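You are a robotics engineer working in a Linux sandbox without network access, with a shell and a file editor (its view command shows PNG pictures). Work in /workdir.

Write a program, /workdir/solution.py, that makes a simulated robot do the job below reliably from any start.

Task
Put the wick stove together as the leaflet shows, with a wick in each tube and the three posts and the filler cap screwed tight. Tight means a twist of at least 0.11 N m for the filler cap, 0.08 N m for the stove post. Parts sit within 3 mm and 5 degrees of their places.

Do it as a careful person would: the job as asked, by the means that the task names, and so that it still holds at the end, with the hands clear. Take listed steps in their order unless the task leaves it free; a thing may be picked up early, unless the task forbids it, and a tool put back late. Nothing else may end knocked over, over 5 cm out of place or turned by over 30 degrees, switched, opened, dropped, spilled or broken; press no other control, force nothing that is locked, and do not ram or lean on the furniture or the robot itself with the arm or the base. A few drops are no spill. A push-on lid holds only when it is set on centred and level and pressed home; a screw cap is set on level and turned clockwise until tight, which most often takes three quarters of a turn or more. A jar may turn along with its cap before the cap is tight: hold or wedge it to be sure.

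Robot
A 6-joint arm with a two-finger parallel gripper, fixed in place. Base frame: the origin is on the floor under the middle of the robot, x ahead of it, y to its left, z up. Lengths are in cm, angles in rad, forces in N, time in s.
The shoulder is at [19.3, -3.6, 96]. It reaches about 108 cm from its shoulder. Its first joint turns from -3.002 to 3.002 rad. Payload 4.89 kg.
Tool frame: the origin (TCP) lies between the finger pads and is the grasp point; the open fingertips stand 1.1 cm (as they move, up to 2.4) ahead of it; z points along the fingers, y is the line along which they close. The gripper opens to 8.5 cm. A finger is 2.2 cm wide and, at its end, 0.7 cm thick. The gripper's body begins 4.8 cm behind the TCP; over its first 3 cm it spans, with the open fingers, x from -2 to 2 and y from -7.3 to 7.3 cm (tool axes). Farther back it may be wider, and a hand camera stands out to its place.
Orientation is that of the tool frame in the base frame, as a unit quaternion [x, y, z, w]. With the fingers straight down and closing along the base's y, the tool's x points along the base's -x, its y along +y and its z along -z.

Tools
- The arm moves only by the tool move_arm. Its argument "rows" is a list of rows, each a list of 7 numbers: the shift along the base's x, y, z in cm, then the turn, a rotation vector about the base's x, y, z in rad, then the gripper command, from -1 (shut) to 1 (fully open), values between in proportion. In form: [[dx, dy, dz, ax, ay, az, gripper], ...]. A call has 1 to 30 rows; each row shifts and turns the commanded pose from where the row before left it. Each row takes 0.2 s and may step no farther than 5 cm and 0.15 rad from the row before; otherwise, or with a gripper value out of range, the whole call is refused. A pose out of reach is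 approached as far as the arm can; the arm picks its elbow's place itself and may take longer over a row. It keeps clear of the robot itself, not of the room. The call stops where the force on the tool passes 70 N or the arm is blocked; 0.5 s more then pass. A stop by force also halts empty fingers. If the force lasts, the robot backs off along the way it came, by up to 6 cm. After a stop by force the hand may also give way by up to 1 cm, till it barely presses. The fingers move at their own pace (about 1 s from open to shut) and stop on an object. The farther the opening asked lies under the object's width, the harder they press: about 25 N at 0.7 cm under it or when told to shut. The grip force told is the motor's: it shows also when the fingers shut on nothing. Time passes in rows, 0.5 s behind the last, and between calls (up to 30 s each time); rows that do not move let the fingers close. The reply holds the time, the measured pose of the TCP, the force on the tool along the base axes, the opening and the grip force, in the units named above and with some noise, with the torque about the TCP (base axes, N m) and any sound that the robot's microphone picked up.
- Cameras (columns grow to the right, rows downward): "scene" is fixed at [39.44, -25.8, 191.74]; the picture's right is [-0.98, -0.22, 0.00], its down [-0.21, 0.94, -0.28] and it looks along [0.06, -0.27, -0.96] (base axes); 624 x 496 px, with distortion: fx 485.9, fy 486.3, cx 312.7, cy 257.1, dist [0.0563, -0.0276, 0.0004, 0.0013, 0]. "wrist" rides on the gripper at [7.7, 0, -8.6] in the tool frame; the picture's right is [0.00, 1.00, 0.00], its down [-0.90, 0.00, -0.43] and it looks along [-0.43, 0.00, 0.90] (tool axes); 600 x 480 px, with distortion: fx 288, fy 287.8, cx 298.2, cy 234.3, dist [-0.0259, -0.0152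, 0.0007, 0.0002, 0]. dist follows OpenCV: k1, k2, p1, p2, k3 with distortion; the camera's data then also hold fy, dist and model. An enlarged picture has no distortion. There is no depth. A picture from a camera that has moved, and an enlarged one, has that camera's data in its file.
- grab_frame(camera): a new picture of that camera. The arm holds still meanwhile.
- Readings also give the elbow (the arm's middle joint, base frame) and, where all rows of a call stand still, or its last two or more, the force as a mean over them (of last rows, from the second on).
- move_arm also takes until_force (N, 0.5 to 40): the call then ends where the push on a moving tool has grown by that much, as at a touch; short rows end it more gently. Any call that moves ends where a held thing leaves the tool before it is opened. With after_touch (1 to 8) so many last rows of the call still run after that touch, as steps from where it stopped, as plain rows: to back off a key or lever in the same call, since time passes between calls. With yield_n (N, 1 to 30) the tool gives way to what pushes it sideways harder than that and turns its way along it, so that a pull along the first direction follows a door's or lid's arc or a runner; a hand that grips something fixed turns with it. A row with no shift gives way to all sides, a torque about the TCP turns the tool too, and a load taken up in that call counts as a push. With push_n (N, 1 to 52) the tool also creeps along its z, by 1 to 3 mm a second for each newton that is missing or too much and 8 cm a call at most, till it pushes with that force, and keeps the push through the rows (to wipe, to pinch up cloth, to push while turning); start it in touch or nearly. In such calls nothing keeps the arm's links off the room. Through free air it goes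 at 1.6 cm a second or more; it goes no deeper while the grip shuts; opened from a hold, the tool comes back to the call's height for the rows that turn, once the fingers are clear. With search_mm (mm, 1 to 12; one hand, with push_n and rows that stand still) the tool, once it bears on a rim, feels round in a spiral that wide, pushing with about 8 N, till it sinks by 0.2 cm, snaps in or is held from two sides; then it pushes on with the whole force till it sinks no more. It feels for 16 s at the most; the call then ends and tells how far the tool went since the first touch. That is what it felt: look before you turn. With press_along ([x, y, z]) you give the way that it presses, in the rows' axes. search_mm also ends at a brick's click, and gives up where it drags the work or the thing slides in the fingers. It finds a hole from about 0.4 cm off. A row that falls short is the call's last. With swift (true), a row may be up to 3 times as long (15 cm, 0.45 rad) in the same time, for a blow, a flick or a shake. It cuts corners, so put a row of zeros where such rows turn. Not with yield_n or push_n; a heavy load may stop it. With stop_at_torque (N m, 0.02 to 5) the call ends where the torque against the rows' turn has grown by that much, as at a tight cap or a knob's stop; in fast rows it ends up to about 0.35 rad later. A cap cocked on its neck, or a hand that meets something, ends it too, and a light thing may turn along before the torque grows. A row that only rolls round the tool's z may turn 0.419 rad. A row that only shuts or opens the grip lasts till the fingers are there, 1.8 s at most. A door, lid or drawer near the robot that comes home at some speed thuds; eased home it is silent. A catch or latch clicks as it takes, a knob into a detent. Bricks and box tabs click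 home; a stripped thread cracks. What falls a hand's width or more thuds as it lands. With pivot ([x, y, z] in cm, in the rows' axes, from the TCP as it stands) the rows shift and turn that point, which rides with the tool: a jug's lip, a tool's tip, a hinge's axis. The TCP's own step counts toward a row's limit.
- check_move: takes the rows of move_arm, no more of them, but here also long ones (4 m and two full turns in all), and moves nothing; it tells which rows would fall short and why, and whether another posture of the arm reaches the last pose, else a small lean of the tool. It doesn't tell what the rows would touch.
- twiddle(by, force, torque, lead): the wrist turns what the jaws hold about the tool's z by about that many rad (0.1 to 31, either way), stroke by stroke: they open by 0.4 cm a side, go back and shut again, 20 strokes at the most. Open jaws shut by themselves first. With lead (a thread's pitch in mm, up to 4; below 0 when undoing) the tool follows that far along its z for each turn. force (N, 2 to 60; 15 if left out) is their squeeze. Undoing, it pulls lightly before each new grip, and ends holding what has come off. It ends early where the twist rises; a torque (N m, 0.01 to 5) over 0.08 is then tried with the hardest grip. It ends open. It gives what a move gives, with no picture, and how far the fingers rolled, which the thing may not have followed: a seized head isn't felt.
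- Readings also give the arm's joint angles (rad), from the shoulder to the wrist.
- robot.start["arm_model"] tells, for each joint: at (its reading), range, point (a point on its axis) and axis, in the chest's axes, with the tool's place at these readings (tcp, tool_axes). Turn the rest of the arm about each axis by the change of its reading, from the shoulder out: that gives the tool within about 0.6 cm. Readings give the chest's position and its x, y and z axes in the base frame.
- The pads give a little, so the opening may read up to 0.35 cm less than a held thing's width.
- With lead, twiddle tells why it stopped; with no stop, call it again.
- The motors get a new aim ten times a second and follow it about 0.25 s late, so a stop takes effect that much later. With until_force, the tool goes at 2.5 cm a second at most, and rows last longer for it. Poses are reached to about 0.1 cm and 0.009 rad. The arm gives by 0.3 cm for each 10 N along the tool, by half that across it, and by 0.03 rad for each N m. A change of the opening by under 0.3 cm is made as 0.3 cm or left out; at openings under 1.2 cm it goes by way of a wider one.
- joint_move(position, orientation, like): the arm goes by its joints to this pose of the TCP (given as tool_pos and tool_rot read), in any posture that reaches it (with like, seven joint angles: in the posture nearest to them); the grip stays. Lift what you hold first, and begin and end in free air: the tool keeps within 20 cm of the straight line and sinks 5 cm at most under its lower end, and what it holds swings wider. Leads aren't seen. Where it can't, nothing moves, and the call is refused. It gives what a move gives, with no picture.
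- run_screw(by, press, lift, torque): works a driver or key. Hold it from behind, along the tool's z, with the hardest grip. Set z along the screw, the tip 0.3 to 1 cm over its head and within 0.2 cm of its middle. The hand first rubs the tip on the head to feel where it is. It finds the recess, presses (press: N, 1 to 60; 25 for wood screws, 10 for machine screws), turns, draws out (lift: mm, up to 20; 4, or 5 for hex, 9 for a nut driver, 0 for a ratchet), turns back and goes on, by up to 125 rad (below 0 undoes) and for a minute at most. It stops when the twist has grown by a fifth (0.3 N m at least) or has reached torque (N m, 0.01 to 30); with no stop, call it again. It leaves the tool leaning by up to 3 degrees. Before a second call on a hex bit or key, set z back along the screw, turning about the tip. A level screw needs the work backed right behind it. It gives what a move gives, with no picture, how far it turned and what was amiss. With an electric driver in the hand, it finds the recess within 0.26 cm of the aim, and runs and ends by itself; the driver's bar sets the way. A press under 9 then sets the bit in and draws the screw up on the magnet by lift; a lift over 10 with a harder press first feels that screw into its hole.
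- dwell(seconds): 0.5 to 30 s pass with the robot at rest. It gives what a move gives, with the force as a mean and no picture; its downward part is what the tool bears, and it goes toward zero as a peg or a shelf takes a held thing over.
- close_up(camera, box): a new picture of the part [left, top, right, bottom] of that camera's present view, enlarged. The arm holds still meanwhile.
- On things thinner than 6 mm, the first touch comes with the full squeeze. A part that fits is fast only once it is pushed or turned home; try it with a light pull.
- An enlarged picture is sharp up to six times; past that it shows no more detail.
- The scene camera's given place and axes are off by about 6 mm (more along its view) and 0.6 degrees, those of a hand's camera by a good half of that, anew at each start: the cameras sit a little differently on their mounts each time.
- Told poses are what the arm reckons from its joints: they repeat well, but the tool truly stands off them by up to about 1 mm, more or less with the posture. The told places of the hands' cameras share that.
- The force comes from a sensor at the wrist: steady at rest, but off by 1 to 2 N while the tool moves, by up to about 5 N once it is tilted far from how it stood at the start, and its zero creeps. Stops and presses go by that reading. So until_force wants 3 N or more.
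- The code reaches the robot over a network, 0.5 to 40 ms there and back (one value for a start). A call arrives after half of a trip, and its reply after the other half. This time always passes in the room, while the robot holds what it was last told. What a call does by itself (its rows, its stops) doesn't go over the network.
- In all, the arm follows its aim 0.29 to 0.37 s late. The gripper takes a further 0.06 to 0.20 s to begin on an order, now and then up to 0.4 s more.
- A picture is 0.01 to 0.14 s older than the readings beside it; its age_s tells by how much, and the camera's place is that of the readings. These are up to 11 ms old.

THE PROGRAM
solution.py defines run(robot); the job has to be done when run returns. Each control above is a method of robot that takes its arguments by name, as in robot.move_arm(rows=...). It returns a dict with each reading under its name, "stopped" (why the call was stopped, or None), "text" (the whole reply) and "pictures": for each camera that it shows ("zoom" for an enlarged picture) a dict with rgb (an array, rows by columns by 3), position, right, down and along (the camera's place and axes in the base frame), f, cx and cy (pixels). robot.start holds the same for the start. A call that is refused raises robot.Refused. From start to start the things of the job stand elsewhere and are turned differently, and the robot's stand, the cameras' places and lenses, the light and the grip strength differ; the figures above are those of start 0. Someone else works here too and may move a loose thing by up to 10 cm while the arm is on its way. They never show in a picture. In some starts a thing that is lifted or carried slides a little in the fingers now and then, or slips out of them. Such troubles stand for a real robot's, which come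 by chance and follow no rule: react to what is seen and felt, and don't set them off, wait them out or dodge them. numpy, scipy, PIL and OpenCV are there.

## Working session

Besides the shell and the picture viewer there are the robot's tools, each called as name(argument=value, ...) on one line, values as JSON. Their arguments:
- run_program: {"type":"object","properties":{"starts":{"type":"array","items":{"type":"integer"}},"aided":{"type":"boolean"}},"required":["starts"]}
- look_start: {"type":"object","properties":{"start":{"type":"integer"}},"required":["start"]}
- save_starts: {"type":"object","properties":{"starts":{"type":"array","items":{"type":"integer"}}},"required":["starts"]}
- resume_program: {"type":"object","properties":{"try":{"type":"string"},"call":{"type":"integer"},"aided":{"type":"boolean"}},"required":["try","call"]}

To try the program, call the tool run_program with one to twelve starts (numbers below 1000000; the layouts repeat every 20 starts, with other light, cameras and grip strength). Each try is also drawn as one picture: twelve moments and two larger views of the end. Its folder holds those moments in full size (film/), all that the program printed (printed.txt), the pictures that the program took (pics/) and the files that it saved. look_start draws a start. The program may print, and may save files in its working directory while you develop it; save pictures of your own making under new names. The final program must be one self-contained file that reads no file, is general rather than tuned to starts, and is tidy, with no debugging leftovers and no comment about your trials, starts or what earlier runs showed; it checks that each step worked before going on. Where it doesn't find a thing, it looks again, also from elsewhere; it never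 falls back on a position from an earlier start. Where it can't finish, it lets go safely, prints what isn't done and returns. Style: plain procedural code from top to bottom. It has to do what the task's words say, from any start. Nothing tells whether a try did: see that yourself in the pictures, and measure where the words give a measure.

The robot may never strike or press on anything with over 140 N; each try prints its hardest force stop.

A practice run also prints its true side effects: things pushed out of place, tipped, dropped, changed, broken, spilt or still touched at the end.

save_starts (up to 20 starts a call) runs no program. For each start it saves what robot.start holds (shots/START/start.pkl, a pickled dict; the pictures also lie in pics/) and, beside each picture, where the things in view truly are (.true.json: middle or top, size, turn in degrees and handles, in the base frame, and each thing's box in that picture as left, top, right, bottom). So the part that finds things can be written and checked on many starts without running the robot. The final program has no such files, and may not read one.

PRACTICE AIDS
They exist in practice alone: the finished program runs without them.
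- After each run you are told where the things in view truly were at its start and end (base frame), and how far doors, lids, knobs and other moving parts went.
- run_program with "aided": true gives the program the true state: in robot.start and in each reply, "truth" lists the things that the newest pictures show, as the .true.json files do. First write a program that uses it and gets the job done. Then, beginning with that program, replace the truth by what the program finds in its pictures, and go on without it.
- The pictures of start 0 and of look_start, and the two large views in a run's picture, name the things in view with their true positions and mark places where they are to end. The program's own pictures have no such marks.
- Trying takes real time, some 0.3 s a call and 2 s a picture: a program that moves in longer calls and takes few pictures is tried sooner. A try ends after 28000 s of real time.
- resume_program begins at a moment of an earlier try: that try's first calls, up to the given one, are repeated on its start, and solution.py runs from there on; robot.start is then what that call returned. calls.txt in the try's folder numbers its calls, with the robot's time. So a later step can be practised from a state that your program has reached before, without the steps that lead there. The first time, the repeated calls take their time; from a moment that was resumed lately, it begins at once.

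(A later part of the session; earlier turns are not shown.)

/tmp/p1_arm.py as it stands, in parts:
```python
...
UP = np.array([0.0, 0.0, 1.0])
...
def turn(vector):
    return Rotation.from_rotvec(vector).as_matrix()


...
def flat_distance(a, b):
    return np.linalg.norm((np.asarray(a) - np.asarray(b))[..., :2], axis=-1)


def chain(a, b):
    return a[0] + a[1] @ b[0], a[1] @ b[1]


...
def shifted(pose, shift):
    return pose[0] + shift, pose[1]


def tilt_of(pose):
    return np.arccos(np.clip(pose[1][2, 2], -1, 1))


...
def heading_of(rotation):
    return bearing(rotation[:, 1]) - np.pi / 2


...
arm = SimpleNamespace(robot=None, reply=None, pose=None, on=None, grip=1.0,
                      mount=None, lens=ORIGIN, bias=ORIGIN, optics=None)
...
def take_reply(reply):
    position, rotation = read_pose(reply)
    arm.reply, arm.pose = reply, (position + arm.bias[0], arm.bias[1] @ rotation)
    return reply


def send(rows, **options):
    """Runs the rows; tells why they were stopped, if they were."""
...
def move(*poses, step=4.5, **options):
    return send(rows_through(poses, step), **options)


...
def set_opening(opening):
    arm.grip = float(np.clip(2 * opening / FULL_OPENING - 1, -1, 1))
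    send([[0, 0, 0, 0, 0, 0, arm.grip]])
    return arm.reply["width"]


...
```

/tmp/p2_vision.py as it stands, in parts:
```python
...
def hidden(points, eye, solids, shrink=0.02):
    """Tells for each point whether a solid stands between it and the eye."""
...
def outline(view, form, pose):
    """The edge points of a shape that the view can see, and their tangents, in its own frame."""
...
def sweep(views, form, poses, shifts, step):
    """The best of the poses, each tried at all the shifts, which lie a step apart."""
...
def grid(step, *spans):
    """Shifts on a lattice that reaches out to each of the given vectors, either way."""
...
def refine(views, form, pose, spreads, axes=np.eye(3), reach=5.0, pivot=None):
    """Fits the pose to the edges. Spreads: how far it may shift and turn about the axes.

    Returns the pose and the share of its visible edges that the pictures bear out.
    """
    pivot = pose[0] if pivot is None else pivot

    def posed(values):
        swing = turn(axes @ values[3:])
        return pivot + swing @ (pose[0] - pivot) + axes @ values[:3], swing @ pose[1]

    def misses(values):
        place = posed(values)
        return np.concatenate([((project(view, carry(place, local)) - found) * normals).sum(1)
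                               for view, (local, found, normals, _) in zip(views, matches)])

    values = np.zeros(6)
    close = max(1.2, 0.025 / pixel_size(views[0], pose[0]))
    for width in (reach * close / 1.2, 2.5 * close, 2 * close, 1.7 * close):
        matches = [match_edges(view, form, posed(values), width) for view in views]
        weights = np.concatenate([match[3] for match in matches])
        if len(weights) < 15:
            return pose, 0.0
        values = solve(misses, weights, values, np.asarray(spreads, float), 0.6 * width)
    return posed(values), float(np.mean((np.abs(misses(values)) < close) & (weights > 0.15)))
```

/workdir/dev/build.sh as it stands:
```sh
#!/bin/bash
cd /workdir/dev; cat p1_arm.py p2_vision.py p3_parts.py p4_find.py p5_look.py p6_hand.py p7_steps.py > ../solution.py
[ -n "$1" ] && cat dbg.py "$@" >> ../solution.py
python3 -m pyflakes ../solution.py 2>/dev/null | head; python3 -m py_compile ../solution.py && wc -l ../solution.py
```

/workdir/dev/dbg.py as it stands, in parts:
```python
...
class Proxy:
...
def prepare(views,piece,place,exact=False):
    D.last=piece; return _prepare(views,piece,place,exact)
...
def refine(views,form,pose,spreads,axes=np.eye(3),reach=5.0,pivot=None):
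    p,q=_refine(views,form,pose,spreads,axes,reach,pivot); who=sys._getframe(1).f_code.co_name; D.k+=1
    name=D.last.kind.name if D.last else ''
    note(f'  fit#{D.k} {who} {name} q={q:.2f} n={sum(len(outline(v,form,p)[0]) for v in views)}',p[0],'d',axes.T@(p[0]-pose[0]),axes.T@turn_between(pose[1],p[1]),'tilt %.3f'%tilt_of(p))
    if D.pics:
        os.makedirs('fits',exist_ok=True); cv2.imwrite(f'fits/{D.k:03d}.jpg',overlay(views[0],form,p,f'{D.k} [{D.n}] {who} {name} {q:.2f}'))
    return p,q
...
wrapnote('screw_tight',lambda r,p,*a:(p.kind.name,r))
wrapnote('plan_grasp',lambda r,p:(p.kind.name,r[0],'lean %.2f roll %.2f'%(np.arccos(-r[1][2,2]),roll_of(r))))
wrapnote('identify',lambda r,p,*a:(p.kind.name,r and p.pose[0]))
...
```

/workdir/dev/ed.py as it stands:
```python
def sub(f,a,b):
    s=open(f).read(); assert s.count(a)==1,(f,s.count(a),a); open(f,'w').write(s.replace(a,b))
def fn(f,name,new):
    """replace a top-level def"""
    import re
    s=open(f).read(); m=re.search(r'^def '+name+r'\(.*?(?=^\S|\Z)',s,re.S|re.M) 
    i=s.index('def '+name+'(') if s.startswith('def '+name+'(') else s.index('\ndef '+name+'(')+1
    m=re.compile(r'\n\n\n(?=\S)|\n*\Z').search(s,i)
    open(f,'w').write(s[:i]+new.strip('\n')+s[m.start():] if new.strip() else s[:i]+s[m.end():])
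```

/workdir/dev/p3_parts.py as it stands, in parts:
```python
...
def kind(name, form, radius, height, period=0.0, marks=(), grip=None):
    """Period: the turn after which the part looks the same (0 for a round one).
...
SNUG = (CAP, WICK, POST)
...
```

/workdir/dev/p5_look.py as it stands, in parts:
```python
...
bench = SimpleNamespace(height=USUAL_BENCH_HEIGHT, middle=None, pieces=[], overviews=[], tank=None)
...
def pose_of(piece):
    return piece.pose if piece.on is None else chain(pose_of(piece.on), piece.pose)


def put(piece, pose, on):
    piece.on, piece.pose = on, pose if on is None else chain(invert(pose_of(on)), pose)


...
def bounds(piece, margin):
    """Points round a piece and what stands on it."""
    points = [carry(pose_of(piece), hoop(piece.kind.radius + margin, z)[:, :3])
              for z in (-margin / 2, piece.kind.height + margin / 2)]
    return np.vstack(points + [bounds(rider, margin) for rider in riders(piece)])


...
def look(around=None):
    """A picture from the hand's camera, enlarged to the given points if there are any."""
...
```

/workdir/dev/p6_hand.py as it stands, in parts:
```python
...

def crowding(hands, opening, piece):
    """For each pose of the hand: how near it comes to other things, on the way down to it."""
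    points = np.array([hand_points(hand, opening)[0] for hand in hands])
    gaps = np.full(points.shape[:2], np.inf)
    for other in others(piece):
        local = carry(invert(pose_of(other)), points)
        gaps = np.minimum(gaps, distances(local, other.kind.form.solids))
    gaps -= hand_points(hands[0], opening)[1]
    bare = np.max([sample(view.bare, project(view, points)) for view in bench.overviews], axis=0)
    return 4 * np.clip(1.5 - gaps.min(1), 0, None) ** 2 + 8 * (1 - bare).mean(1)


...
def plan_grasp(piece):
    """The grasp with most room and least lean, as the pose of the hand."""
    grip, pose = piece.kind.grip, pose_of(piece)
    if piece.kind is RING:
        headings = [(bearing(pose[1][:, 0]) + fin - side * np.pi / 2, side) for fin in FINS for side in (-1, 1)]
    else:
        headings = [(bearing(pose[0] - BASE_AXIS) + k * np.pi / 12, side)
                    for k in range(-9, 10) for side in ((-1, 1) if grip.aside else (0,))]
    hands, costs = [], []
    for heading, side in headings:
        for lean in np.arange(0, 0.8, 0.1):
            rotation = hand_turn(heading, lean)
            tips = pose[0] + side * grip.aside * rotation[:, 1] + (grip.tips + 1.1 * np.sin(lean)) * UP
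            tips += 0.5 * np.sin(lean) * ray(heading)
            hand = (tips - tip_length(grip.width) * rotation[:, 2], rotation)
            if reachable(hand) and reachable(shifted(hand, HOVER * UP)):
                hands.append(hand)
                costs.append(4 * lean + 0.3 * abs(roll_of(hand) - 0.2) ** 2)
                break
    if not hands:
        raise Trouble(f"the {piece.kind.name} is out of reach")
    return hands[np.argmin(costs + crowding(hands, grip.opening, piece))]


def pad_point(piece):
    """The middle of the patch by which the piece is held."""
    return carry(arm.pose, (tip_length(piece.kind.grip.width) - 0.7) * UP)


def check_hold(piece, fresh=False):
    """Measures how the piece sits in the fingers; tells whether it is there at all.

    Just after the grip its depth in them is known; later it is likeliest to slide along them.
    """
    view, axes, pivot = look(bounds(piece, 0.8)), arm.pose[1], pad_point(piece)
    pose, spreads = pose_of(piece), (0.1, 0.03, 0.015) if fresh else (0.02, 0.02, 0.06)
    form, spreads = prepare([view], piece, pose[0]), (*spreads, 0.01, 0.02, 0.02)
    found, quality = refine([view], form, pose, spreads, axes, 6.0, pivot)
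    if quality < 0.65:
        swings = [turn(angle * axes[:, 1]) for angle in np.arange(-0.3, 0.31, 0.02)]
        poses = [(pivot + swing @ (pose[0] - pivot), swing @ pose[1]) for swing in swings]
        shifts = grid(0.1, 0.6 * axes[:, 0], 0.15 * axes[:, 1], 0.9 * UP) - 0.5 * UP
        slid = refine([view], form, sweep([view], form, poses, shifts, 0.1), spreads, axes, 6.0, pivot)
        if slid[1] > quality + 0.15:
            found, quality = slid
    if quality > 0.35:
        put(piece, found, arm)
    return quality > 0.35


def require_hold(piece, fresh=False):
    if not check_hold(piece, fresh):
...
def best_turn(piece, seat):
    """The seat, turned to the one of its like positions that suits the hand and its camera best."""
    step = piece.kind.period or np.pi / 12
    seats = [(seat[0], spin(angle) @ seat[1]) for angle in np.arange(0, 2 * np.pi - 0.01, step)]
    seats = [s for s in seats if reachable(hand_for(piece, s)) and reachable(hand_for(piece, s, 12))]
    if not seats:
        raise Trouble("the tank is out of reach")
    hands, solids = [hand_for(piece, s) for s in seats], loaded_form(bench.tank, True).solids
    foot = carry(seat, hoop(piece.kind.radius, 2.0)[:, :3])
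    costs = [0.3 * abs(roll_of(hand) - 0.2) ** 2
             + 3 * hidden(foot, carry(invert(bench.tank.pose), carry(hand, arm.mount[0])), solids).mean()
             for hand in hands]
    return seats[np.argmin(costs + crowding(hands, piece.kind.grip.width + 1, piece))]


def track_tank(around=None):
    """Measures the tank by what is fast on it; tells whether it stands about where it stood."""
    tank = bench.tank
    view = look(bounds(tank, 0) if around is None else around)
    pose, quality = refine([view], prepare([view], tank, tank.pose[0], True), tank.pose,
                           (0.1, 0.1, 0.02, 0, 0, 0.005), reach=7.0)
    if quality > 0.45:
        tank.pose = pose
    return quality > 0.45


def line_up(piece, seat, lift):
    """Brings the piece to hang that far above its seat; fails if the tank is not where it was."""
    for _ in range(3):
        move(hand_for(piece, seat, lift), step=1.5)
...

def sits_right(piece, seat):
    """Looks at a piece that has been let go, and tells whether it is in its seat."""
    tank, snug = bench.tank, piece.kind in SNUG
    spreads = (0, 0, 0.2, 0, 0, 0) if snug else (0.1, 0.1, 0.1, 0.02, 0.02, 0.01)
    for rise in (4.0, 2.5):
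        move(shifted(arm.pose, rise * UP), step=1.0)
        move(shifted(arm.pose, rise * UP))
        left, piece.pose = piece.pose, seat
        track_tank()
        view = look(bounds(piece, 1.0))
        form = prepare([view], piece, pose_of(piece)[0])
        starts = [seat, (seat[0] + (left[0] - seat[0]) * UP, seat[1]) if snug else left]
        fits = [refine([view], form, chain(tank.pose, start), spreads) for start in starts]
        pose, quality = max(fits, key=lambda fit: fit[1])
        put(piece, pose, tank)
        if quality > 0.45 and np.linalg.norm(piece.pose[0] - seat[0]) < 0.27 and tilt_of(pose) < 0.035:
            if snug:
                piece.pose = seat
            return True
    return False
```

View /workdir/view/wk.png

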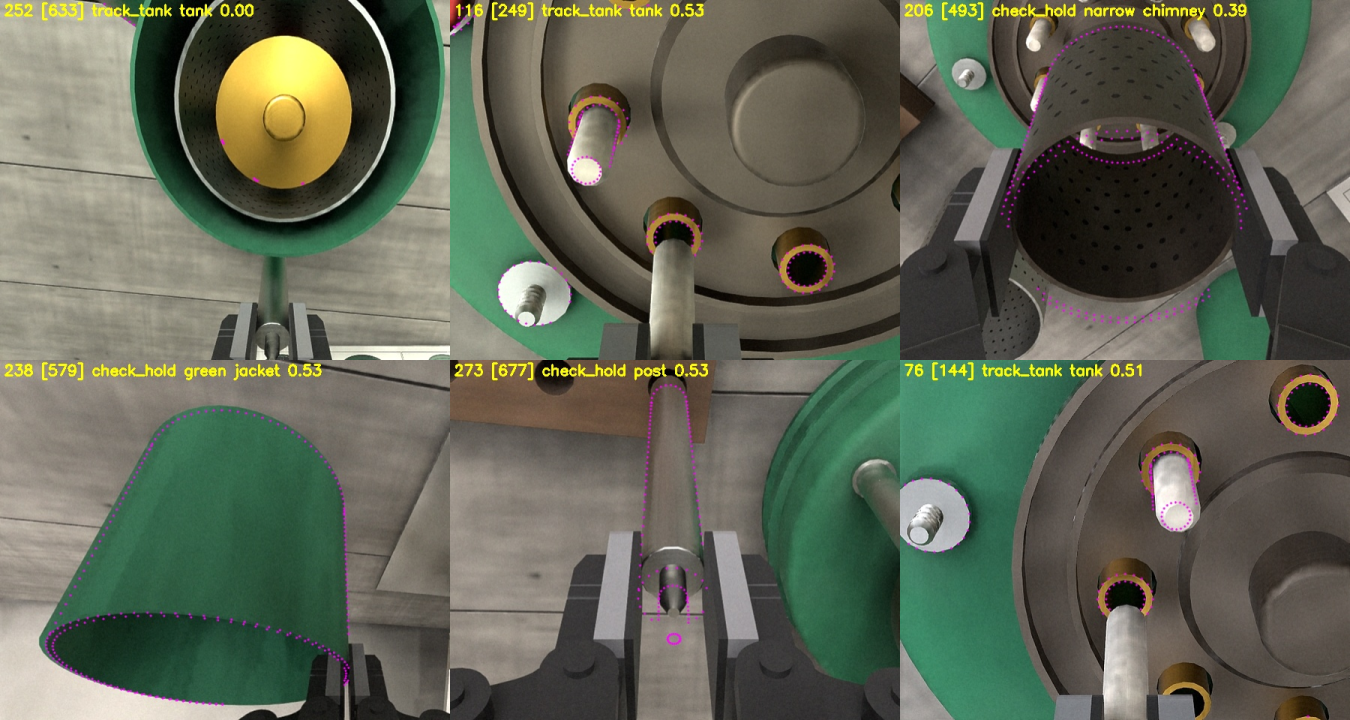

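```bash
cd /workdir; sed -n '/STEP 7 narrow/,/SITS/p' runs/025_start1/log.txt | cut -c1-170;  sed -n '/STEP 7 narrow/,/SITS/p' runs/025_start3/log.txt | cut -c1-170 | grep check; sed -n '/STEP 20 post/,/SITS/p' runs/025_start1/log.txt | cut -c1-170 | grep -v track
```

```text
[476] STEP 7 narrow chimney
[476] PLAN_GRASP narrow chimney [ 77.544 -18.122  79.29 ] lean 0.00 roll 0.44
[480]   fit#204 fit_standing narrow chimney q=0.94 n=296 [ 77.436 -18.097  72.928] d [0.043 0.025 0.   ] [0. 0. 0.] tilt 0.000
[482]   move_arm {'until_force': 6} 9 z 79.45 F [-0.2, 0.2, 0.0] T [-0.05, -0.04, 0.0] w 7.68 
[487]   move_arm {'until_force': 8} 9 z 83.45 F [0.4, 0.1, -1.3] T [-0.05, 0.05, -0.01] w 5.64 
[488]   fit#205 check_hold narrow chimney q=0.95 n=241 [ 77.485 -18.035  76.919] d [-0.029  0.02   0.034] [ 0.    -0.002  0.001] tilt 0.003
[493]   fit#206 check_hold narrow chimney q=0.39 n=238 [ 58.391 -54.037  86.6  ] d [ 0.025  0.    -0.008] [-0.001  0.004 -0.   ] tilt 0.006
[493]   fit#207 check_hold narrow chimney q=0.91 n=252 [ 58.395 -54.034  85.984] d [0.029 0.004 0.009] [-0.     0.005  0.   ] tilt 0.007
[494]   fit#208 track_tank tank q=0.85 n=586 [ 58.368 -54.023  72.939] d [-0.009  0.034 -0.021] [ 0.     0.    -0.001] tilt 0.000
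[496]   fit#209 check_hold narrow chimney q=0.93 n=252 [ 58.324 -53.981  86.515] d [ 0.    -0.002  0.001] [ 0.001 -0.     0.   ] tilt 0.003
[497]   fit#210 track_tank tank q=0.85 n=586 [ 58.377 -54.035  72.934] d [ 0.008 -0.012 -0.005] [0. 0. 0.] tilt 0.000
[499]   fit#211 check_hold narrow chimney q=0.93 n=252 [ 58.368 -54.054  82.805] d [-0.001  0.     0.001] [0. 0. 0.] tilt 0.003
[500]   fit#212 track_tank tank q=0.87 n=507 [ 58.381 -54.032  72.917] d [ 0.004  0.003 -0.018] [0. 0. 0.] tilt 0.000
[502]   move_arm {'until_force': 4} 14 z 88.49 F [-0.1, 0.2, -0.2] T [-0.06, -0.06, 0.04] w 5.59 stopped in row 14: the force on the tool changed by as much as was asked;
[502] SINK narrow chimney attempt 0 gap -0.01 off [0.039 0.   ]
[503]   fit#213 track_tank tank q=0.83 n=484 [ 58.351 -54.025  72.914] d [-0.03   0.007 -0.002] [0. 0. 0.] tilt 0.000
[507]   fit#214 track_tank tank q=0.85 n=562 [ 58.352 -54.032  72.952] d [ 0.001 -0.007  0.038] [ 0.     0.    -0.001] tilt 0.000
[508]   fit#215 sits_right narrow chimney q=0.92 n=268 [ 58.396 -54.022  81.349] d [ 0.044  0.01  -0.003] [-0.    -0.001  0.   ] tilt 0.001
[508]   fit#216 sits_right narrow chimney q=0.92 n=268 [ 58.397 -54.022  81.35 ] d [ 0.001 -0.016 -0.016] [-0.003 -0.    -0.   ] tilt 0.001
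[508] SITS_RIGHT narrow chimney True [-0.024 -0.039 -0.003]
[476]   fit#207 check_hold narrow chimney q=0.97 n=234 [ 65.063 -23.954  76.837] d [ 0.073  0.036 -0.013] [-0.001  0.    -0.   ] tilt 0.001
[481]   fit#208 check_hold narrow chimney q=0.43 n=234 [ 45.822 -55.176  86.424] d [ 0.029 -0.001  0.025] [ 0.     0.005 -0.   ] tilt 0.003
[481]   fit#209 check_hold narrow chimney q=0.90 n=250 [ 45.818 -55.182  85.779] d [ 0.023 -0.004 -0.031] [0.001 0.004 0.   ] tilt 0.004
[484]   fit#211 check_hold narrow chimney q=0.92 n=250 [ 45.915 -55.163  86.442] d [-0.     0.002 -0.   ] [-0. -0.  0.] tilt 0.006
[487]   fit#213 check_hold narrow chimney q=0.90 n=250 [ 45.817 -55.207  82.717] d [-0.004 -0.001  0.002] [ 0. -0.  0.] tilt 0.004
[668] STEP 20 post
[668] PLAN_GRASP post [ 42.497 -60.213  88.057] lean 0.00 roll 0.45
[672]   fit#272 fit_standing post block q=0.92 n=332 [ 38.695 -63.445  72.928] d [0.005 0.01  0.   ] [0. 0. 0.] tilt 0.000
[674]   move_arm {'until_force': 6} 9 z 88.18 F [0.0, 0.0, 0.3] T [-0.05, -0.02, 0.02] w 3.0 
[676]   move_arm {'until_force': 8} 9 z 92.11 F [0.2, -0.2, -0.7] T [-0.01, 0.0, 0.0] w 1.49 
[677]   fit#273 check_hold post q=0.53 n=129 [ 42.651 -60.296  77.368] d [-0.112  0.05  -0.004] [-0.004 -0.015 -0.   ] tilt 0.017
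[677]   fit#274 check_hold post q=0.81 n=131 [ 42.282 -59.999  76.56 ] d [0.003 0.009 0.007] [-0.001 -0.    -0.   ] tilt 0.018
[682]   fit#275 check_hold post q=0.78 n=132 [ 60.603 -46.195  96.037] d [-0.052  0.008  0.008] [-0.001 -0.004  0.   ] tilt 0.003
[685]   fit#277 check_hold post q=0.83 n=132 [ 60.594 -46.041  81.169] d [-0.067 -0.005 -0.011] [ 0.    -0.005 -0.   ] tilt 0.001
[688]   move_arm {'until_force': 4} 18 z 96.11 F [-0.3, 0.0, 0.9] T [-0.03, -0.07, 0.0] w 1.49 stopped in row 6: the force on the tool changed by as much as was asked; th
[689]   move_arm {'until_force': 4} 17 z 96.11 F [-0.4, -0.2, 0.8] T [-0.02, -0.11, 0.0] w 1.49 stopped in row 4: the force on the tool changed by as much as was asked; t
[689] SINK post attempt 0 gap 1.32 off [0.    0.001]
[692]   fit#279 check_hold post q=0.90 n=132 [ 60.59  -46.331  81.109] d [-0.152  0.002 -0.018] [ 0.    -0.011  0.   ] tilt 0.011
[695]   move_arm {'until_force': 4} 19 z 95.21 F [0.0, 0.8, -2.0] T [-0.03, -0.02, 0.0] w 1.49 stopped in row 13: the force on the tool changed by as much as was asked; t
[696]   move_arm {'until_force': 4} 8 z 95.21 F [-0.3, 1.0, 0.1] T [0.04, -0.01, 0.01] w 1.49 stopped in row 2: the force on the tool changed by as much as was asked; the
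[696] SINK post attempt 1 gap 0.44 off [-0.015  0.06 ]
[699]   move_arm {'until_force': 6} 3 z 94.41 F [0.0, 0.4, 0.3] T [-0.08, -0.03, 0.0] w 2.28 
[701]   twiddle {'by': 20.0, 'force': 20, 'torque': 0.125, 'lead': 1.0} 0 z 94.29 F [0.0, 0.1, 0.4] T [-0.03, -0.04, 0.0] w 2.4 mean force: [0.03, 0.02, 0.17] fingers rol
[702]   twiddle {'by': 20.0, 'force': 20, 'torque': 0.125, 'lead': 1.0} 0 z 94.24 F [-0.1, 0.4, -0.5] T [-0.11, -0.04, 0.0] w 2.4 mean force: [-0.22, 0.17, -0.34] fingers
[702] SCREW_TIGHT post True
[706]   fit#283 sits_right post q=0.51 n=138 [ 60.543 -46.153  79.196] d [ 0.     0.    -0.053] [0. 0. 0.] tilt 0.000
[706]   fit#284 sits_right post q=0.30 n=138 [ 60.543 -46.153  79.718] d [0.    0.    0.022] [0. 0. 0.] tilt 0.000
[706] SITS_RIGHT post True [0. 0. 0.]
```

```bash
cd /workdir/dev; python3 - <<'E'
from ed import *
sub('p2_vision.py','close = max(1.2, 0.025 /','close = max(1.2, 0.03 /')
fn('p6_hand.py','check_hold','''
def check_hold(piece, fresh=False):
    """Measures how the piece sits in the fingers; tells whether it is there at all.

    Just after the grip its depth in them is known; later it is likeliest to slide along them.
    """
    view, axes, pivot = look(bounds(piece, 1.2)), arm.pose[1], pad_point(piece)
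    pose, spreads = pose_of(piece), (0.1, 0.03, 0.015) if fresh else (0.025, 0.02, 0.06)
    form, spreads = prepare([view], piece, pose[0]), (*spreads, 0.01, 0.02, 0.02)
    found, quality = refine([view], form, pose, spreads, axes, 6.0, pivot)
    for angles, across in (([0.0], 0.05), (np.arange(-0.4, 0.41, 0.02), 0.6)):
        if quality < 0.7:
            swings = [turn(angle * axes[:, 1]) for angle in angles]
            poses = [(pivot + swing @ (pose[0] - pivot), swing @ pose[1]) for swing in swings]
            shifts = grid(0.1, across * axes[:, 0], 0.1 * axes[:, 1], 1.1 * UP) - 0.7 * UP
            slid = refine([view], form, sweep([view], form, poses, shifts, 0.1), spreads, axes, 6.0, pivot)
            if slid[1] > quality + 0.1:
                found, quality = slid
    if quality > 0.35:
        put(piece, found, arm)
    return quality > 0.35
''')
sub('p6_hand.py','def crowding(hands, opening, piece):','def crowding(hands, opening, piece, room):')
sub('p6_hand.py','"""For each pose of the hand: how near it comes to other things, on the way down to it."""','"""For each pose of the hand: a cost for having less than that room round it."""')
sub('p6_hand.py','4 * np.clip(1.5 - gaps.min(1), 0, None) ** 2','9 * np.clip(1 - gaps.min(1) / room, 0, None) ** 2')
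sub('p6_hand.py','crowding(hands, grip.opening, piece)','crowding(hands, grip.opening, piece, 1.5)')
sub('p6_hand.py','crowding(hands, piece.kind.grip.width + 1, piece)','crowding(hands, piece.kind.grip.width + 0.8, piece, 0.6)')
sub('p6_hand.py','+ 3 * hidden(foot','+ 5 * hidden(foot')
fn('p6_hand.py','track_tank','''
def track_tank(around=None):
    """Measures the tank by what is fast on it; tells whether it stands about where it stood."""
    tank = bench.tank
    view = look(bounds(tank, 0) if around is None else around)
    for exact in (True, False):
        form = prepare([view], tank, tank.pose[0], exact)
        pose, quality = refine([view], form, tank.pose, (0.1, 0.1, 0.02, 0, 0, 0.005), reach=7.0)
        if quality > 0.42 and len(outline(view, form, pose)[0]) > 40:
            if exact or flat_distance(pose[0], tank.pose[0]) > 0.2:
                tank.pose = pose
            return True
    return False
''')
fn('p6_hand.py','sits_right','''
def sits_right(piece, seat):
    """Looks at a piece that has been let go, and tells whether it is in its seat."""
    tank, snug = bench.tank, piece.kind in SNUG
    for rise in (4.0, 2.5):
        move(shifted(arm.pose, rise * UP), step=1.0)
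        move(shifted(arm.pose, rise * UP))
        left, piece.pose = piece.pose, seat
        track_tank()
        view, fits = look(bounds(piece, 1.0)), []
        form = prepare([view], piece, pose_of(piece)[0])
        for start in (seat, (seat[0] + (left[0] - seat[0]) * UP, seat[1]) if snug else left):
            pose, spreads = chain(tank.pose, start), (0.1, 0.1, 0.1, 0.02, 0.02, 0.01)
            if snug:
                pose = refine([view], form, pose, (0, 0, 0.2, 0, 0, 0))[0]
                spreads = (0.02, 0.02, 0, 0.01, 0.01, 0)
            fits.append(refine([view], form, pose, spreads))
        pose, quality = max(fits, key=lambda fit: fit[1])
        put(piece, pose, tank)
        if quality > 0.45 and np.linalg.norm(piece.pose[0] - seat[0]) < 0.3 and tilt_of(pose) < 0.035:
            if snug:
                piece.pose = seat
            return True
    return False
''')
sub('dbg.py','np.arccos(-r[1][2,2])','np.arccos(min(1,-r[1][2,2]))')
E
./build.sh e0.py
```

```text
1357 ../solution.py
```

run_program(starts=[4,5,10,15])

```text
start 4: the program ran to its end; ended at 994 s after 562 calls; force stops 0; side effects: none; picture: runs/026_start4/film.png
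truly, at the start (base frame, cm): stove tank middle [56.0, -55.8, 77.6], turned -133.0 degrees; burner plate middle [73.8, -45.3, 74.4], turned -120.0 degrees; stiff wick middle [67.0, -25.5, 76.3], turned -139.0 degrees; stiff wick middle [64.3, -27.8, 76.3], turned -139.0 degrees; stiff wick middle [61.6, -30.2, 76.3], turned -139.0 degrees; stiff wick middle [58.9, -32.6, 76.3], turned -139.0 degrees; stiff wick middle [69.5, -28.3, 76.3], turned -139.0 degrees; stiff wick middle [66.8, -30.7, 76.3], turned -139.0 degrees; stiff wick middle [64.1, -33.1, 76.3], turned -139.0 degrees; stiff wick middle [61.4, -35.4, 76.3], turned -139.0 degrees; narrow chimney middle [76.5, -23.7, 76.5], turned 43.0 degrees; middle chimney middle [45.4, -72.5, 77.4], turned -134.0 degrees; green jacket middle [36.2, -90.9, 78.3], turned 168.0 degrees; flame spreader middle [24.1, -77.1, 74.5], turned 74.0 degrees; pan ring middle [91.0, -33.5, 74.2], turned -122.0 degrees; filler cap middle [34.2, -55.1, 73.8], turned 3.0 degrees
truly, at the end (base frame, cm): stove tank middle [56.0, -55.8, 77.6], turned -133.0 degrees; burner plate middle [56.1, -55.9, 82.4], turned -43.0 degrees; stiff wick middle [59.4, -54.3, 81.8], turned -119.0 degrees; stiff wick middle [52.6, -57.3, 81.8], turned 122.0 degrees; stiff wick middle [59.4, -57.1, 81.8], turned -164.0 degrees; stiff wick middle [54.6, -59.3, 81.8], turned -104.0 degrees; narrow chimney middle [56.0, -55.8, 84.9], turned -31.0 degrees; middle chimney middle [56.0, -55.9, 85.8], turned -146.0 degrees; green jacket middle [56.0, -55.9, 86.7], turned 122.0 degrees; flame spreader middle [56.0, -55.9, 89.1], turned -179.0 degrees; pan ring middle [91.0, -33.5, 74.2], turned -122.0 degrees; filler cap middle [50.2, -50.3, 80.1],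 turned 43.0 degrees; stove post middle [57.9, -47.8, 86.7], turned 97.0 degrees; stove post middle [61.9, -61.4, 86.7], turned 106.0 degrees; stove post middle [48.1, -58.1, 86.7], turned -42.0 degrees; post block middle [34.8, -64.8, 74.4], turned -135.0 degrees
[556] the pan ring has left the fingers
ABORT the pan ring has been dropped

start 5: the program ran to its end; ended at 974 s after 570 calls; force stops 0; side effects: none; picture: runs/026_start5/film.png
truly, at the start (base frame, cm): stove tank middle [50.9, -57.1, 77.6], turned -134.0 degrees; burner plate middle [69.7, -50.0, 74.4], turned -136.0 degrees; stiff wick middle [58.6, -26.4, 76.3], turned -126.0 degrees; stiff wick middle [56.5, -29.3, 76.3], turned -126.0 degrees; stiff wick middle [54.4, -32.2, 76.3], turned -126.0 degrees; stiff wick middle [52.3, -35.1, 76.3], turned -126.0 degrees; stiff wick middle [61.7, -28.6, 76.3], turned -126.0 degrees; stiff wick middle [59.6, -31.5, 76.3], turned -126.0 degrees; stiff wick middle [57.5, -34.4, 76.3], turned -126.0 degrees; stiff wick middle [55.3, -37.4, 76.3], turned -126.0 degrees; narrow chimney middle [69.1, -19.4, 76.5], turned 102.0 degrees; middle chimney middle [37.5, -70.7, 77.4], turned -135.0 degrees; green jacket middle [44.0, -84.4, 78.3], turned -26.0 degrees; flame spreader middle [17.2, -79.3, 74.5], turned -108.0 degrees; pan ring middle [81.9, -31.7, 74.2], turned -126.0 degrees; filler cap middle [7.8, -75.8, 73.8], turned -36.0 degrees
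truly, at the end (base frame, cm): stove tank middle [50.9, -57.1, 77.6], turned -134.0 degrees; burner plate middle [51.0, -57.2, 82.4], turned -90.0 degrees; stiff wick middle [49.4, -53.7, 81.8], turned -103.0 degrees; stiff wick middle [52.4, -60.5, 81.8], turned 166.0 degrees; narrow chimney middle [51.0, -57.1, 84.9], turned -77.0 degrees; middle chimney middle [51.0, -57.1, 85.8], turned -75.0 degrees; green jacket middle [51.0, -57.2, 86.7], turned -69.0 degrees; flame spreader middle [50.9, -57.2, 89.1], turned 177.0 degrees; pan ring middle [50.9, -57.1, 94.1], turned -134.0 degrees; filler cap middle [45.1, -51.5, 80.1], turned -16.0 degrees; stove post middle [52.9, -49.1, 86.7], turned -160.0 degrees; stove post middle [56.8, -62.8, 86.7], turned 54.0 degrees; stove post middle [43.0, -59.4, 86.7], turned -13.0 degrees

start 10: the program ran to its end; ended at 349 s after 279 calls; force stops 0; side effects: stove plate is still touched; picture: runs/026_start10/film.png
truly, at the start (base frame, cm): stove tank middle [52.7, -55.0, 77.6], turned -128.0 degrees; burner plate middle [69.7, -42.7, 74.4], turned -149.0 degrees; stiff wick middle [60.9, -25.3, 76.3], turned -130.0 degrees; stiff wick middle [58.6, -28.1, 76.3], turned -130.0 degrees; stiff wick middle [56.2, -30.8, 76.3], turned -130.0 degrees; stiff wick middle [53.9, -33.6, 76.3], turned -130.0 degrees; stiff wick middle [63.8, -27.8, 76.3], turned -130.0 degrees; stiff wick middle [61.5, -30.5, 76.3], turned -130.0 degrees; stiff wick middle [59.1, -33.3, 76.3], turned -130.0 degrees; stiff wick middle [56.8, -36.0, 76.3], turned -130.0 degrees; narrow chimney middle [73.7, -15.5, 76.5], turned 95.0 degrees; middle chimney middle [51.6, -83.2, 77.4], turned -155.0 degrees; green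 jacket middle [25.6, -89.1, 78.3], turned -50.0 degrees; flame spreader middle [14.5, -75.8, 74.5], turned 137.0 degrees; pan ring middle [86.2, -30.8, 74.2], turned -119.0 degrees; filler cap middle [48.4, -72.2, 73.8], turned -9.0 degrees
truly, at the end (base frame, cm): stove tank middle [52.2, -55.3, 77.6], turned -133.0 degrees; burner plate middle [52.6, -54.6, 112.7], turned -173.0 degrees; stiff wick middle [60.9, -25.3, 76.3], turned -130.0 degrees; stiff wick middle [58.6, -28.1, 76.3], turned -130.0 degrees; stiff wick middle [56.2, -30.8, 76.3], turned -130.0 degrees; stiff wick middle [53.9, -33.6, 76.3], turned -130.0 degrees; stiff wick middle [63.8, -27.8, 76.3], turned -130.0 degrees; stiff wick middle [61.5, -30.5, 76.3], turned -130.0 degrees; stiff wick middle [59.1, -33.3, 76.3], turned -130.0 degrees; stiff wick middle [56.8, -36.0, 76.3], turned -130.0 degrees; narrow chimney middle [73.7, -15.5, 76.5], turned 95.0 degrees; middle chimney middle [51.6, -83.2, 77.4], turned -155.0 degrees; green jacket middle [25.6, -89.1, 78.3], turned -50.0 degrees; flame spreader middle [14.5, -75.8, 74.5], turned 137.0 degrees; pan ring middle [86.2, -30.8, 74.2], turned -119.0 degrees; filler cap middle [46.3, -49.9, 80.1], turned -45.0 degrees
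[130] the burner plate does not go into its place
[179] the burner plate does not go into its place
[228] the burner plate does not go into its place
[277] the burner plate does not go into its place
Stopped: the burner plate does not go into its place. Not done: burner plate, wick, wick, wick, wick, wick, wick, wick, wick, narrow chimney, flame spreader, middle chimney, green jacket, post, post, post, pan ring.

start 15: the program ran to its end; ended at 963 s after 570 calls; force stops 0; side effects: none; picture: runs/026_start15/film.png
truly, at the start (base frame, cm): stove tank middle [51.0, -59.8, 77.6], turned -143.0 degrees; burner plate middle [69.8, -49.7, 74.4], turned -122.0 degrees; stiff wick middle [63.7, -32.3, 76.3], turned -138.0 degrees; stiff wick middle [61.0, -34.7, 76.3], turned -138.0 degrees; stiff wick middle [58.3, -37.1, 76.3], turned -138.0 degrees; stiff wick middle [55.6, -39.4, 76.3], turned -138.0 degrees; stiff wick middle [66.3, -35.1, 76.3], turned -138.0 degrees; stiff wick middle [63.6, -37.5, 76.3], turned -138.0 degrees; stiff wick middle [60.9, -39.9, 76.3], turned -138.0 degrees; stiff wick middle [58.2, -42.3, 76.3], turned -138.0 degrees; narrow chimney middle [70.1, -27.2, 76.5], turned -127.0 degrees; middle chimney middle [43.8, -84.6, 77.4], turned -78.0 degrees; green jacket middle [31.6, -100.5, 78.3], turned -175.0 degrees; flame spreader middle [11.9, -85.1, 74.5], turned 96.0 degrees; pan ring middle [86.1, -37.3, 74.2], turned -119.0 degrees; filler cap middle [43.4, -45.8, 73.8], turned 11.0 degrees
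truly, at the end (base frame, cm): stove tank middle [51.0, -59.8, 77.6], turned -143.0 degrees; burner plate middle [51.1, -59.9, 82.4], turned 171.0 degrees; stiff wick middle [54.1, -61.7, 81.8], turned 96.0 degrees; stiff wick middle [47.8, -57.9, 81.8], turned -68.0 degrees; narrow chimney middle [51.1, -59.9, 84.9], turned 149.0 degrees; middle chimney middle [51.1, -59.8, 85.8], turned -131.0 degrees; green jacket middle [51.1, -59.8, 86.7], turned -34.0 degrees; flame spreader middle [51.1, -59.9, 89.1], turned 70.0 degrees; pan ring middle [51.0, -59.8, 94.1], turned -143.0 degrees; stove post middle [54.2, -52.3, 86.7], turned 134.0 degrees; stove post middle [55.9, -66.4, 86.7], turned 43.0 degrees; stove post middle [42.8, -60.8, 86.7], turned -18.0 degrees
```

```bash
cd /workdir; python3 dev/sm.py 026 22 | cut -c1-330
```

```text
== 026_start10 ['[279] END t 349 real 393']
 twiddle 12.47T
 ins cap0:0.59 plat0:1.18 plat1:1.19 plat2:1.19 plat3:1.18 plat4:1.21 plat5:1.18 plat0:1.19 plat1:1.19 plat2:1.18 plat3:1.20 plat4:1.23 plat5:1.23 plat0:1.21 plat1:1.21 plat2:1.19 plat3:1.24 plat4:1.23 plat5:1.24 plat0:1.22 plat1:1.22 plat2:1.21 plat3:1.21 plat4:1.21 plat5:1.20
  [68]#46 track tank q0.39 n404 d[-0.05  0.04  0.01] r[ 0.    0.   -0.02]
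  [68]#47 track tank q0.39 n404 d[-0.05  0.04  0.01] r[ 0.    0.   -0.02]
  [72]#52 track tank q0.34 n494 d[-0.06  0.04  0.  ] r[ 0.    0.   -0.02]
  [72]#53 track tank q0.34 n494 d[-0.06  0.04  0.  ] r[ 0.    0.   -0.02]
  [130] TROUBLE the burner plate does not go into its place
  [179] TROUBLE the burner plate does not go into its place
  [228] TROUBLE the burner plate does not go into its place
  [277] TROUBLE the burner plate does not go into its place
== 026_start15 ['[570] END t 963 real 1200']
 twiddle 12.39T 18.62T 18.72T 16.93 1.815T
 ins cap0:0.65 plat0:-0.05 chim0:-0.03 spre0:0.02 chim0:0.10 jack0:0.06 post0:0.36 post0:0.27 post0:0.30 ring0:0.07
  [349] IDENTIFY flame spreader [ 21.157 -85.039  72.74 ]
  [378] PLAN_GRASP middle chimney [ 48.064 -83.315  82.82 ] lean 0.20 roll -0.17
  [409] PLAN_GRASP green jacket [ 25.971 -99.219  84.35 ] lean 0.60 roll -0.08
  [418]#196 check green jacket q0.92 n233 d[ 0.16 -0.11 -0.08] r[-0.01 -0.   -0.04]
  [543] PLAN_GRASP pan ring [ 91.883 -33.172  75.539] lean 0.10 roll -0.51
== 026_start4 ['[562] END t 994 real 1225']
 twiddle 12.14T 18.64T 15.88 2.199T 16.93 1.78T
 ins cap0:0.63 plat0:-0.01 chim0:0.03 spre0:-0.03 chim0:0.08 jack0:0.07 post0:0.35 post0:0.32 post0:0.31
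  [320] IDENTIFY narrow chimney [ 71.936 -20.584  72.876]
  [409] PLAN_GRASP green jacket [ 41.62  -89.821  84.523] lean 0.40 roll -0.18
  [418]#198 check green jacket q0.62 n230 d[ 0.08 -0.29 -0.12] r[ 0.02  0.01 -0.03]
  [418]#199 check green jacket q0.77 n233 d[ 0.1  -0.13  0.03] r[-0.    0.   -0.04]
  [549]   move_arm {'until_force': 8} 9 z 79.60 F [0.5, -1.0, -0.7] T [0.14, 0.06, 0.0] w 3.95 stopped in row 9: the held thing left the tool; the commanded pose is now the measured one
  [550]#247 check pan ring q0.11 n251 d[ 0.04  0.01 -0.02] r[ 0.   -0.01  0.01]
  [550]#248 check pan ring q0.15 n296 d[ 0.02 -0.01 -0.02] r[ 0. -0.  0.]
  [550]#249 check pan ring q0.37 n321 d[ 0.01 -0.04  0.02] r[-0.    0.    0.01]
  [556]#250 check pan ring q0.17 n355 d[-0.15  0.01  0.03] r[-0.   -0.01 -0.02]
  [556]#251 check pan ring q0.20 n348 d[0.03 0.01 0.02] r[-0.    0.02 -0.  ]
  [556]#252 check pan ring q0.18 n358 d[-0.    0.01  0.03] r[-0.    0.01 -0.  ]
  [556] TROUBLE the pan ring has left the fingers
  [557]#253 check pan ring q0.16 n356 d[-0.11 -0.    0.  ] r[ 0.   -0.01 -0.01]
  [557]#254 check pan ring q0.20 n347 d[ 0.01 -0.    0.  ] r[ 0.    0.01 -0.  ]
  [557]#255 check pan ring q0.19 n358 d[-0.    0.01  0.04] r[-0.    0.01 -0.  ]
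  [560] IDENTIFY pan ring False
== 026_start5 ['[570] END t 974 real 1219']
 twiddle 12.25T 18.60T 18.60T 17.10 1.484T
 ins cap0:0.59 plat0:-0.03 chim0:0.00 spre0:0.01 chim0:0.08 jack0:0.09 post0:0.35 post0:0.30 post0:0.31 ring0:0.09
  [324] IDENTIFY narrow chimney [ 75.031 -14.509  72.841]
  [410] PLAN_GRASP green jacket [ 49.278 -83.118  84.42 ] lean 0.20 roll -0.18
  [422]#196 check green jacket q0.92 n241 d[ 0.02 -0.26 -0.06] r[ 0.01  0.   -0.  ]
```

```bash
cd /workdir; sed -n '/twiddle/,/attempt 0/p' runs/026_start10/log.txt | cut -c1-260 | head -30; grep "move_arm {'until_force': 8" runs/026_start5/log.txt | cut -c1-90 | sed -n '1,3p;11,18p'
```

```text
[65]   twiddle {'by': 20.0, 'force': 20, 'torque': 0.17, 'lead': 3.0} 0 z 82.29 F [-0.7, -0.3, 0.5] T [0.05, -0.1, 0.0] w 4.37 mean force: [-0.58, -0.04, 0.65] fingers rolled: 12.479 strokes: 7 stopped: the twist at the wrist rose to the torque asked for
[65] SCREW_TIGHT filler cap True
[68]   fit#46 track_tank tank q=0.39 n=404 [ 52.586 -55.063  72.914] d [-0.046  0.039  0.008] [ 0.    0.   -0.02] tilt 0.000
[68]   fit#47 track_tank tank q=0.39 n=404 [ 52.586 -55.063  72.914] d [-0.046  0.039  0.008] [ 0.    0.   -0.02] tilt 0.000
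[69]   fit#48 sits_right filler cap q=0.22 n=77 [ 46.35  -50.149  79.161] d [ 0.     0.    -0.046] [0. 0. 0.] tilt 0.000
[69]   fit#49 sits_right filler cap q=0.49 n=78 [ 46.362 -50.087  79.161] d [0.012 0.062 0.   ] [-0.036  0.018 -0.   ] tilt 0.040
[69]   fit#50 sits_right filler cap q=0.26 n=77 [ 46.35  -50.149  79.685] d [ 0.     0.    -0.138] [0. 0. 0.] tilt 0.000
[69]   fit#51 sits_right filler cap q=0.42 n=77 [ 46.336 -50.097  79.685] d [-0.014  0.052  0.   ] [-0.014  0.    -0.   ] tilt 0.014
[72]   fit#52 track_tank tank q=0.34 n=494 [ 52.577 -55.066  72.908] d [-0.055  0.037  0.002] [ 0.     0.    -0.024] tilt 0.000
[72]   fit#53 track_tank tank q=0.34 n=494 [ 52.577 -55.066  72.908] d [-0.055  0.037  0.002] [ 0.     0.    -0.024] tilt 0.000
[73]   fit#54 sits_right filler cap q=0.36 n=77 [ 46.35  -50.149  79.11 ] d [ 0.     0.    -0.096] [0. 0. 0.] tilt 0.000
[73]   fit#55 sits_right filler cap q=0.47 n=78 [ 46.371 -50.083  79.11 ] d [0.021 0.066 0.   ] [-0.02   0.018 -0.   ] tilt 0.026
[73]   fit#56 sits_right filler cap q=0.34 n=77 [ 46.35  -50.149  79.106] d [ 0.     0.    -0.055] [0. 0. 0.] tilt 0.000
[73]   fit#57 sits_right filler cap q=0.46 n=78 [ 46.372 -50.083  79.106] d [0.022 0.066 0.   ] [-0.018  0.017 -0.   ] tilt 0.025
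[73] SITS_RIGHT filler cap True [0. 0. 0.]
[73] STATE s5 call 73 t 156 real 163
[73] STEP 5 burner plate
[73] PLAN_GRASP burner plate [ 69.665 -42.751  76.645] lean 0.00 roll -0.35
[77]   fit#58 fit_standing burner plate q=0.92 n=972 [ 69.79  -42.807  72.895] d [-0.025 -0.057  0.   ] [0. 0. 0.] tilt 0.000
[79]   move_arm {'until_force': 6} 9 z 76.72 F [-0.6, 0.1, 0.3] T [0.01, -0.08, 0.01] w 4.37 
[81]   move_arm {'until_force': 8} 9 z 80.72 F [0.1, 0.0, -1.8] T [0.02, 0.01, -0.01] w 2.39 
[82]   fit#59 check_hold burner plate q=0.90 n=687 [ 69.803 -42.79   76.878] d [0.02  0.015 0.011] [-0.001 -0.001 -0.   ] tilt 0.002
[87]   fit#60 check_hold burner plate q=0.92 n=686 [ 52.595 -55.049  84.144] d [ 0.003 -0.    -0.   ] [-0. -0. -0.] tilt 0.004
[88]   fit#61 track_tank tank q=0.75 n=130 [ 52.686 -54.942  72.906] d [ 0.054  0.161 -0.   ] [ 0.     0.    -0.007] tilt 0.000
[90]   fit#62 check_hold burner plate q=0.92 n=687 [ 52.722 -54.98   82.749] d [ 0.002  0.    -0.   ] [-0.     0.    -0.001] tilt 0.004
[91]   fit#63 track_tank tank q=0.73 n=138 [ 52.678 -54.967  72.902] d [-0.008 -0.026 -0.004] [0.    0.    0.001] tilt 0.000
[93]   move_arm {'until_force': 4} 18 z 85.91 F [0.0, -0.1, 1.4] T [0.02, 0.06, 0.0] w 2.39 stopped in row 7: the force on the tool changed by as much as was asked; the commanded pose now lies on the row's line, as far along as the tool got
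[94]   move_arm {'until_force': 4} 15 z 85.91 F [-0.2, 0.5, 0.9] T [-0.05, 0.03, -0.01] w 2.39 stopped in row 4: the force on the tool changed by as much as was asked; the commanded pose now lies on the row's line, as far along as the tool got
[94] SINK burner plate attempt 0 gap 1.18 off [0.034 0.06 ]
[51]   move_arm {'until_force': 8} 9 z 79.78 F [0.1, -0.2, -0.2] T [0.04, 0.0, -0.03] w 2.
[83]   move_arm {'until_force': 8} 9 z 80.80 F [-0.7, 0.2, -2.0] T [-0.02, -0.1, -0.01] w 
[110]   move_arm {'until_force': 8} 9 z 84.11 F [-0.3, 0.0, -0.9] T [0.01, -0.04, 0.0] w 0
[333]   move_arm {'until_force': 8} 9 z 83.34 F [0.0, 0.5, -1.1] T [-0.07, -0.02, -0.01] w
[359]   move_arm {'until_force': 8} 9 z 80.94 F [-0.5, -0.4, -1.1] T [0.07, -0.08, -0.03] 
[388]   move_arm {'until_force': 8} 9 z 86.87 F [-0.3, 0.4, -2.1] T [-0.08, -0.05, -0.04] 
[421]   move_arm {'until_force': 8} 9 z 88.52 F [-0.7, 0.1, -3.1] T [-0.03, -0.21, 0.0] w 
[452]   move_arm {'until_force': 8} 9 z 92.11 F [0.2, 0.4, -1.7] T [-0.07, 0.01, -0.02] w 
[484]   move_arm {'until_force': 8} 9 z 92.11 F [-0.3, 0.2, -1.5] T [-0.01, -0.04, -0.04] 
[515]   move_arm {'until_force': 8} 9 z 92.10 F [-0.7, 0.6, -1.3] T [-0.07, -0.1, -0.02] w
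[551]   move_arm {'until_force': 8} 9 z 79.61 F [-0.3, 0.4, -5.1] T [-0.33, -0.02, -0.04] 
```

```bash
cd /workdir/dev; cat > e11.py <<'E'
def run(robot):
    robot=Proxy(robot); arm.robot=robot; take_reply(robot.start); arm.grip=-1
    def tq():
        return np.mean([arm.robot.dwell(seconds=.5)['wrist_torque'][2] for _ in range(4)])
    t0=tq(); set_opening(0); out=[]; h0=heading_of(arm.pose[1])
    for sgn,n in ((-1,9),(1,16)):
        for k in range(n):
            send([[0,0,0,0,0,sgn*.02,-1]]); out.append('%.3f:%.3f'%(heading_of(arm.pose[1])-h0,tq()-t0))
        print(*out); out=[]
E
./build.sh e11.py; grep -n twiddle ../runs/026_start5/calls.txt | head -2 | cut -c1-60
```

```text
1366 ../solution.py
68:68 156.7 s twiddle
469:469 701.5 s twiddle
```

resume_program(try="026_start10", call=65)

```text
start 10: the program ran to its end; ended at 282 s after 130 calls; force stops 0; side effects: stove filler is still touched; picture: runs/027_start10/film.png
truly, at the start (base frame, cm): stove tank middle [52.7, -55.0, 77.6], turned -128.0 degrees; burner plate middle [69.7, -42.7, 74.4], turned -149.0 degrees; stiff wick middle [60.9, -25.3, 76.3], turned -130.0 degrees; stiff wick middle [58.6, -28.1, 76.3], turned -130.0 degrees; stiff wick middle [56.2, -30.8, 76.3], turned -130.0 degrees; stiff wick middle [53.9, -33.6, 76.3], turned -130.0 degrees; stiff wick middle [63.8, -27.8, 76.3], turned -130.0 degrees; stiff wick middle [61.5, -30.5, 76.3], turned -130.0 degrees; stiff wick middle [59.1, -33.3, 76.3], turned -130.0 degrees; stiff wick middle [56.8, -36.0, 76.3], turned -130.0 degrees; narrow chimney middle [73.7, -15.5, 76.5], turned 95.0 degrees; middle chimney middle [51.6, -83.2, 77.4], turned -155.0 degrees; green jacket middle [25.6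, -89.1, 78.3], turned -50.0 degrees; flame spreader middle [14.5, -75.8, 74.5], turned 137.0 degrees; pan ring middle [86.2, -30.8, 74.2], turned -119.0 degrees; filler cap middle [48.4, -72.2, 73.8], turned -9.0 degrees
truly, at the end (base frame, cm): stove tank middle [52.2, -55.3, 77.6], turned -133.0 degrees; burner plate middle [69.7, -42.7, 74.4], turned -149.0 degrees; stiff wick middle [60.9, -25.3, 76.3], turned -130.0 degrees; stiff wick middle [58.6, -28.1, 76.3], turned -130.0 degrees; stiff wick middle [56.2, -30.8, 76.3], turned -130.0 degrees; stiff wick middle [53.9, -33.6, 76.3], turned -130.0 degrees; stiff wick middle [63.8, -27.8, 76.3], turned -130.0 degrees; stiff wick middle [61.5, -30.5, 76.3], turned -130.0 degrees; stiff wick middle [59.1, -33.3, 76.3], turned -130.0 degrees; stiff wick middle [56.8, -36.0, 76.3], turned -130.0 degrees; narrow chimney middle [73.7, -15.5, 76.5], turned 95.0 degrees; middle chimney middle [51.6, -83.2, 77.4], turned -155.0 degrees; green jacket middle [25.6, -89.1, 78.3], turned -50.0 degrees; flame spreader middle [14.5, -75.8, 74.5], turned 137.0 degrees; pan ring middle [86.2, -30.8, 74.2], turned -119.0 degrees; filler cap middle [46.3, -49.9, 80.1], turned -36.0 degrees
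-0.012:0.172 -0.033:0.160 -0.056:0.152 -0.072:0.163 -0.096:0.155 -0.110:0.150 -0.134:0.145 -0.154:0.103 -0.170:0.160
-0.163:-0.133 -0.144:-0.180 -0.125:-0.190 -0.106:-0.150 -0.086:-0.145 -0.062:-0.120 -0.049:-0.098 -0.023:-0.115 -0.006:-0.158 0.016:-0.168 0.037:-0.155 0.054:-0.143 0.079:-0.138 0.097:-0.130 0.121:-0.122 0.136:-0.130
```

```bash
cd /workdir/dev; cat > e11.py <<'E'
def run(robot):
    robot=Proxy(robot); arm.robot=robot; take_reply(robot.start); arm.grip=-1
    def tq():
        R=[arm.robot.dwell(seconds=.5) for _ in range(3)]
        return np.mean([r['wrist_torque'][2] for r in R]),np.mean([r['ft_force'] for r in R],0)
    t0,f0=tq(); set_opening(0); h0=heading_of(arm.pose[1])
    for k in range(12):
        send([[0,0,0,0,0,-.03,-1]]*2); t,f=tq(); r=arm.robot.grab_frame(camera='wrist')
        print('%.3f:%.3f'%(heading_of(arm.pose[1])-h0,t-t0),np.round(f-f0,1),[(x['name'][-4:],x['yaw']) for x in r['truth'] if 'tank' in x['name'] or 'cap' in x['name']])
E
./build.sh e11.py
```

```text
1366 ../solution.py
```

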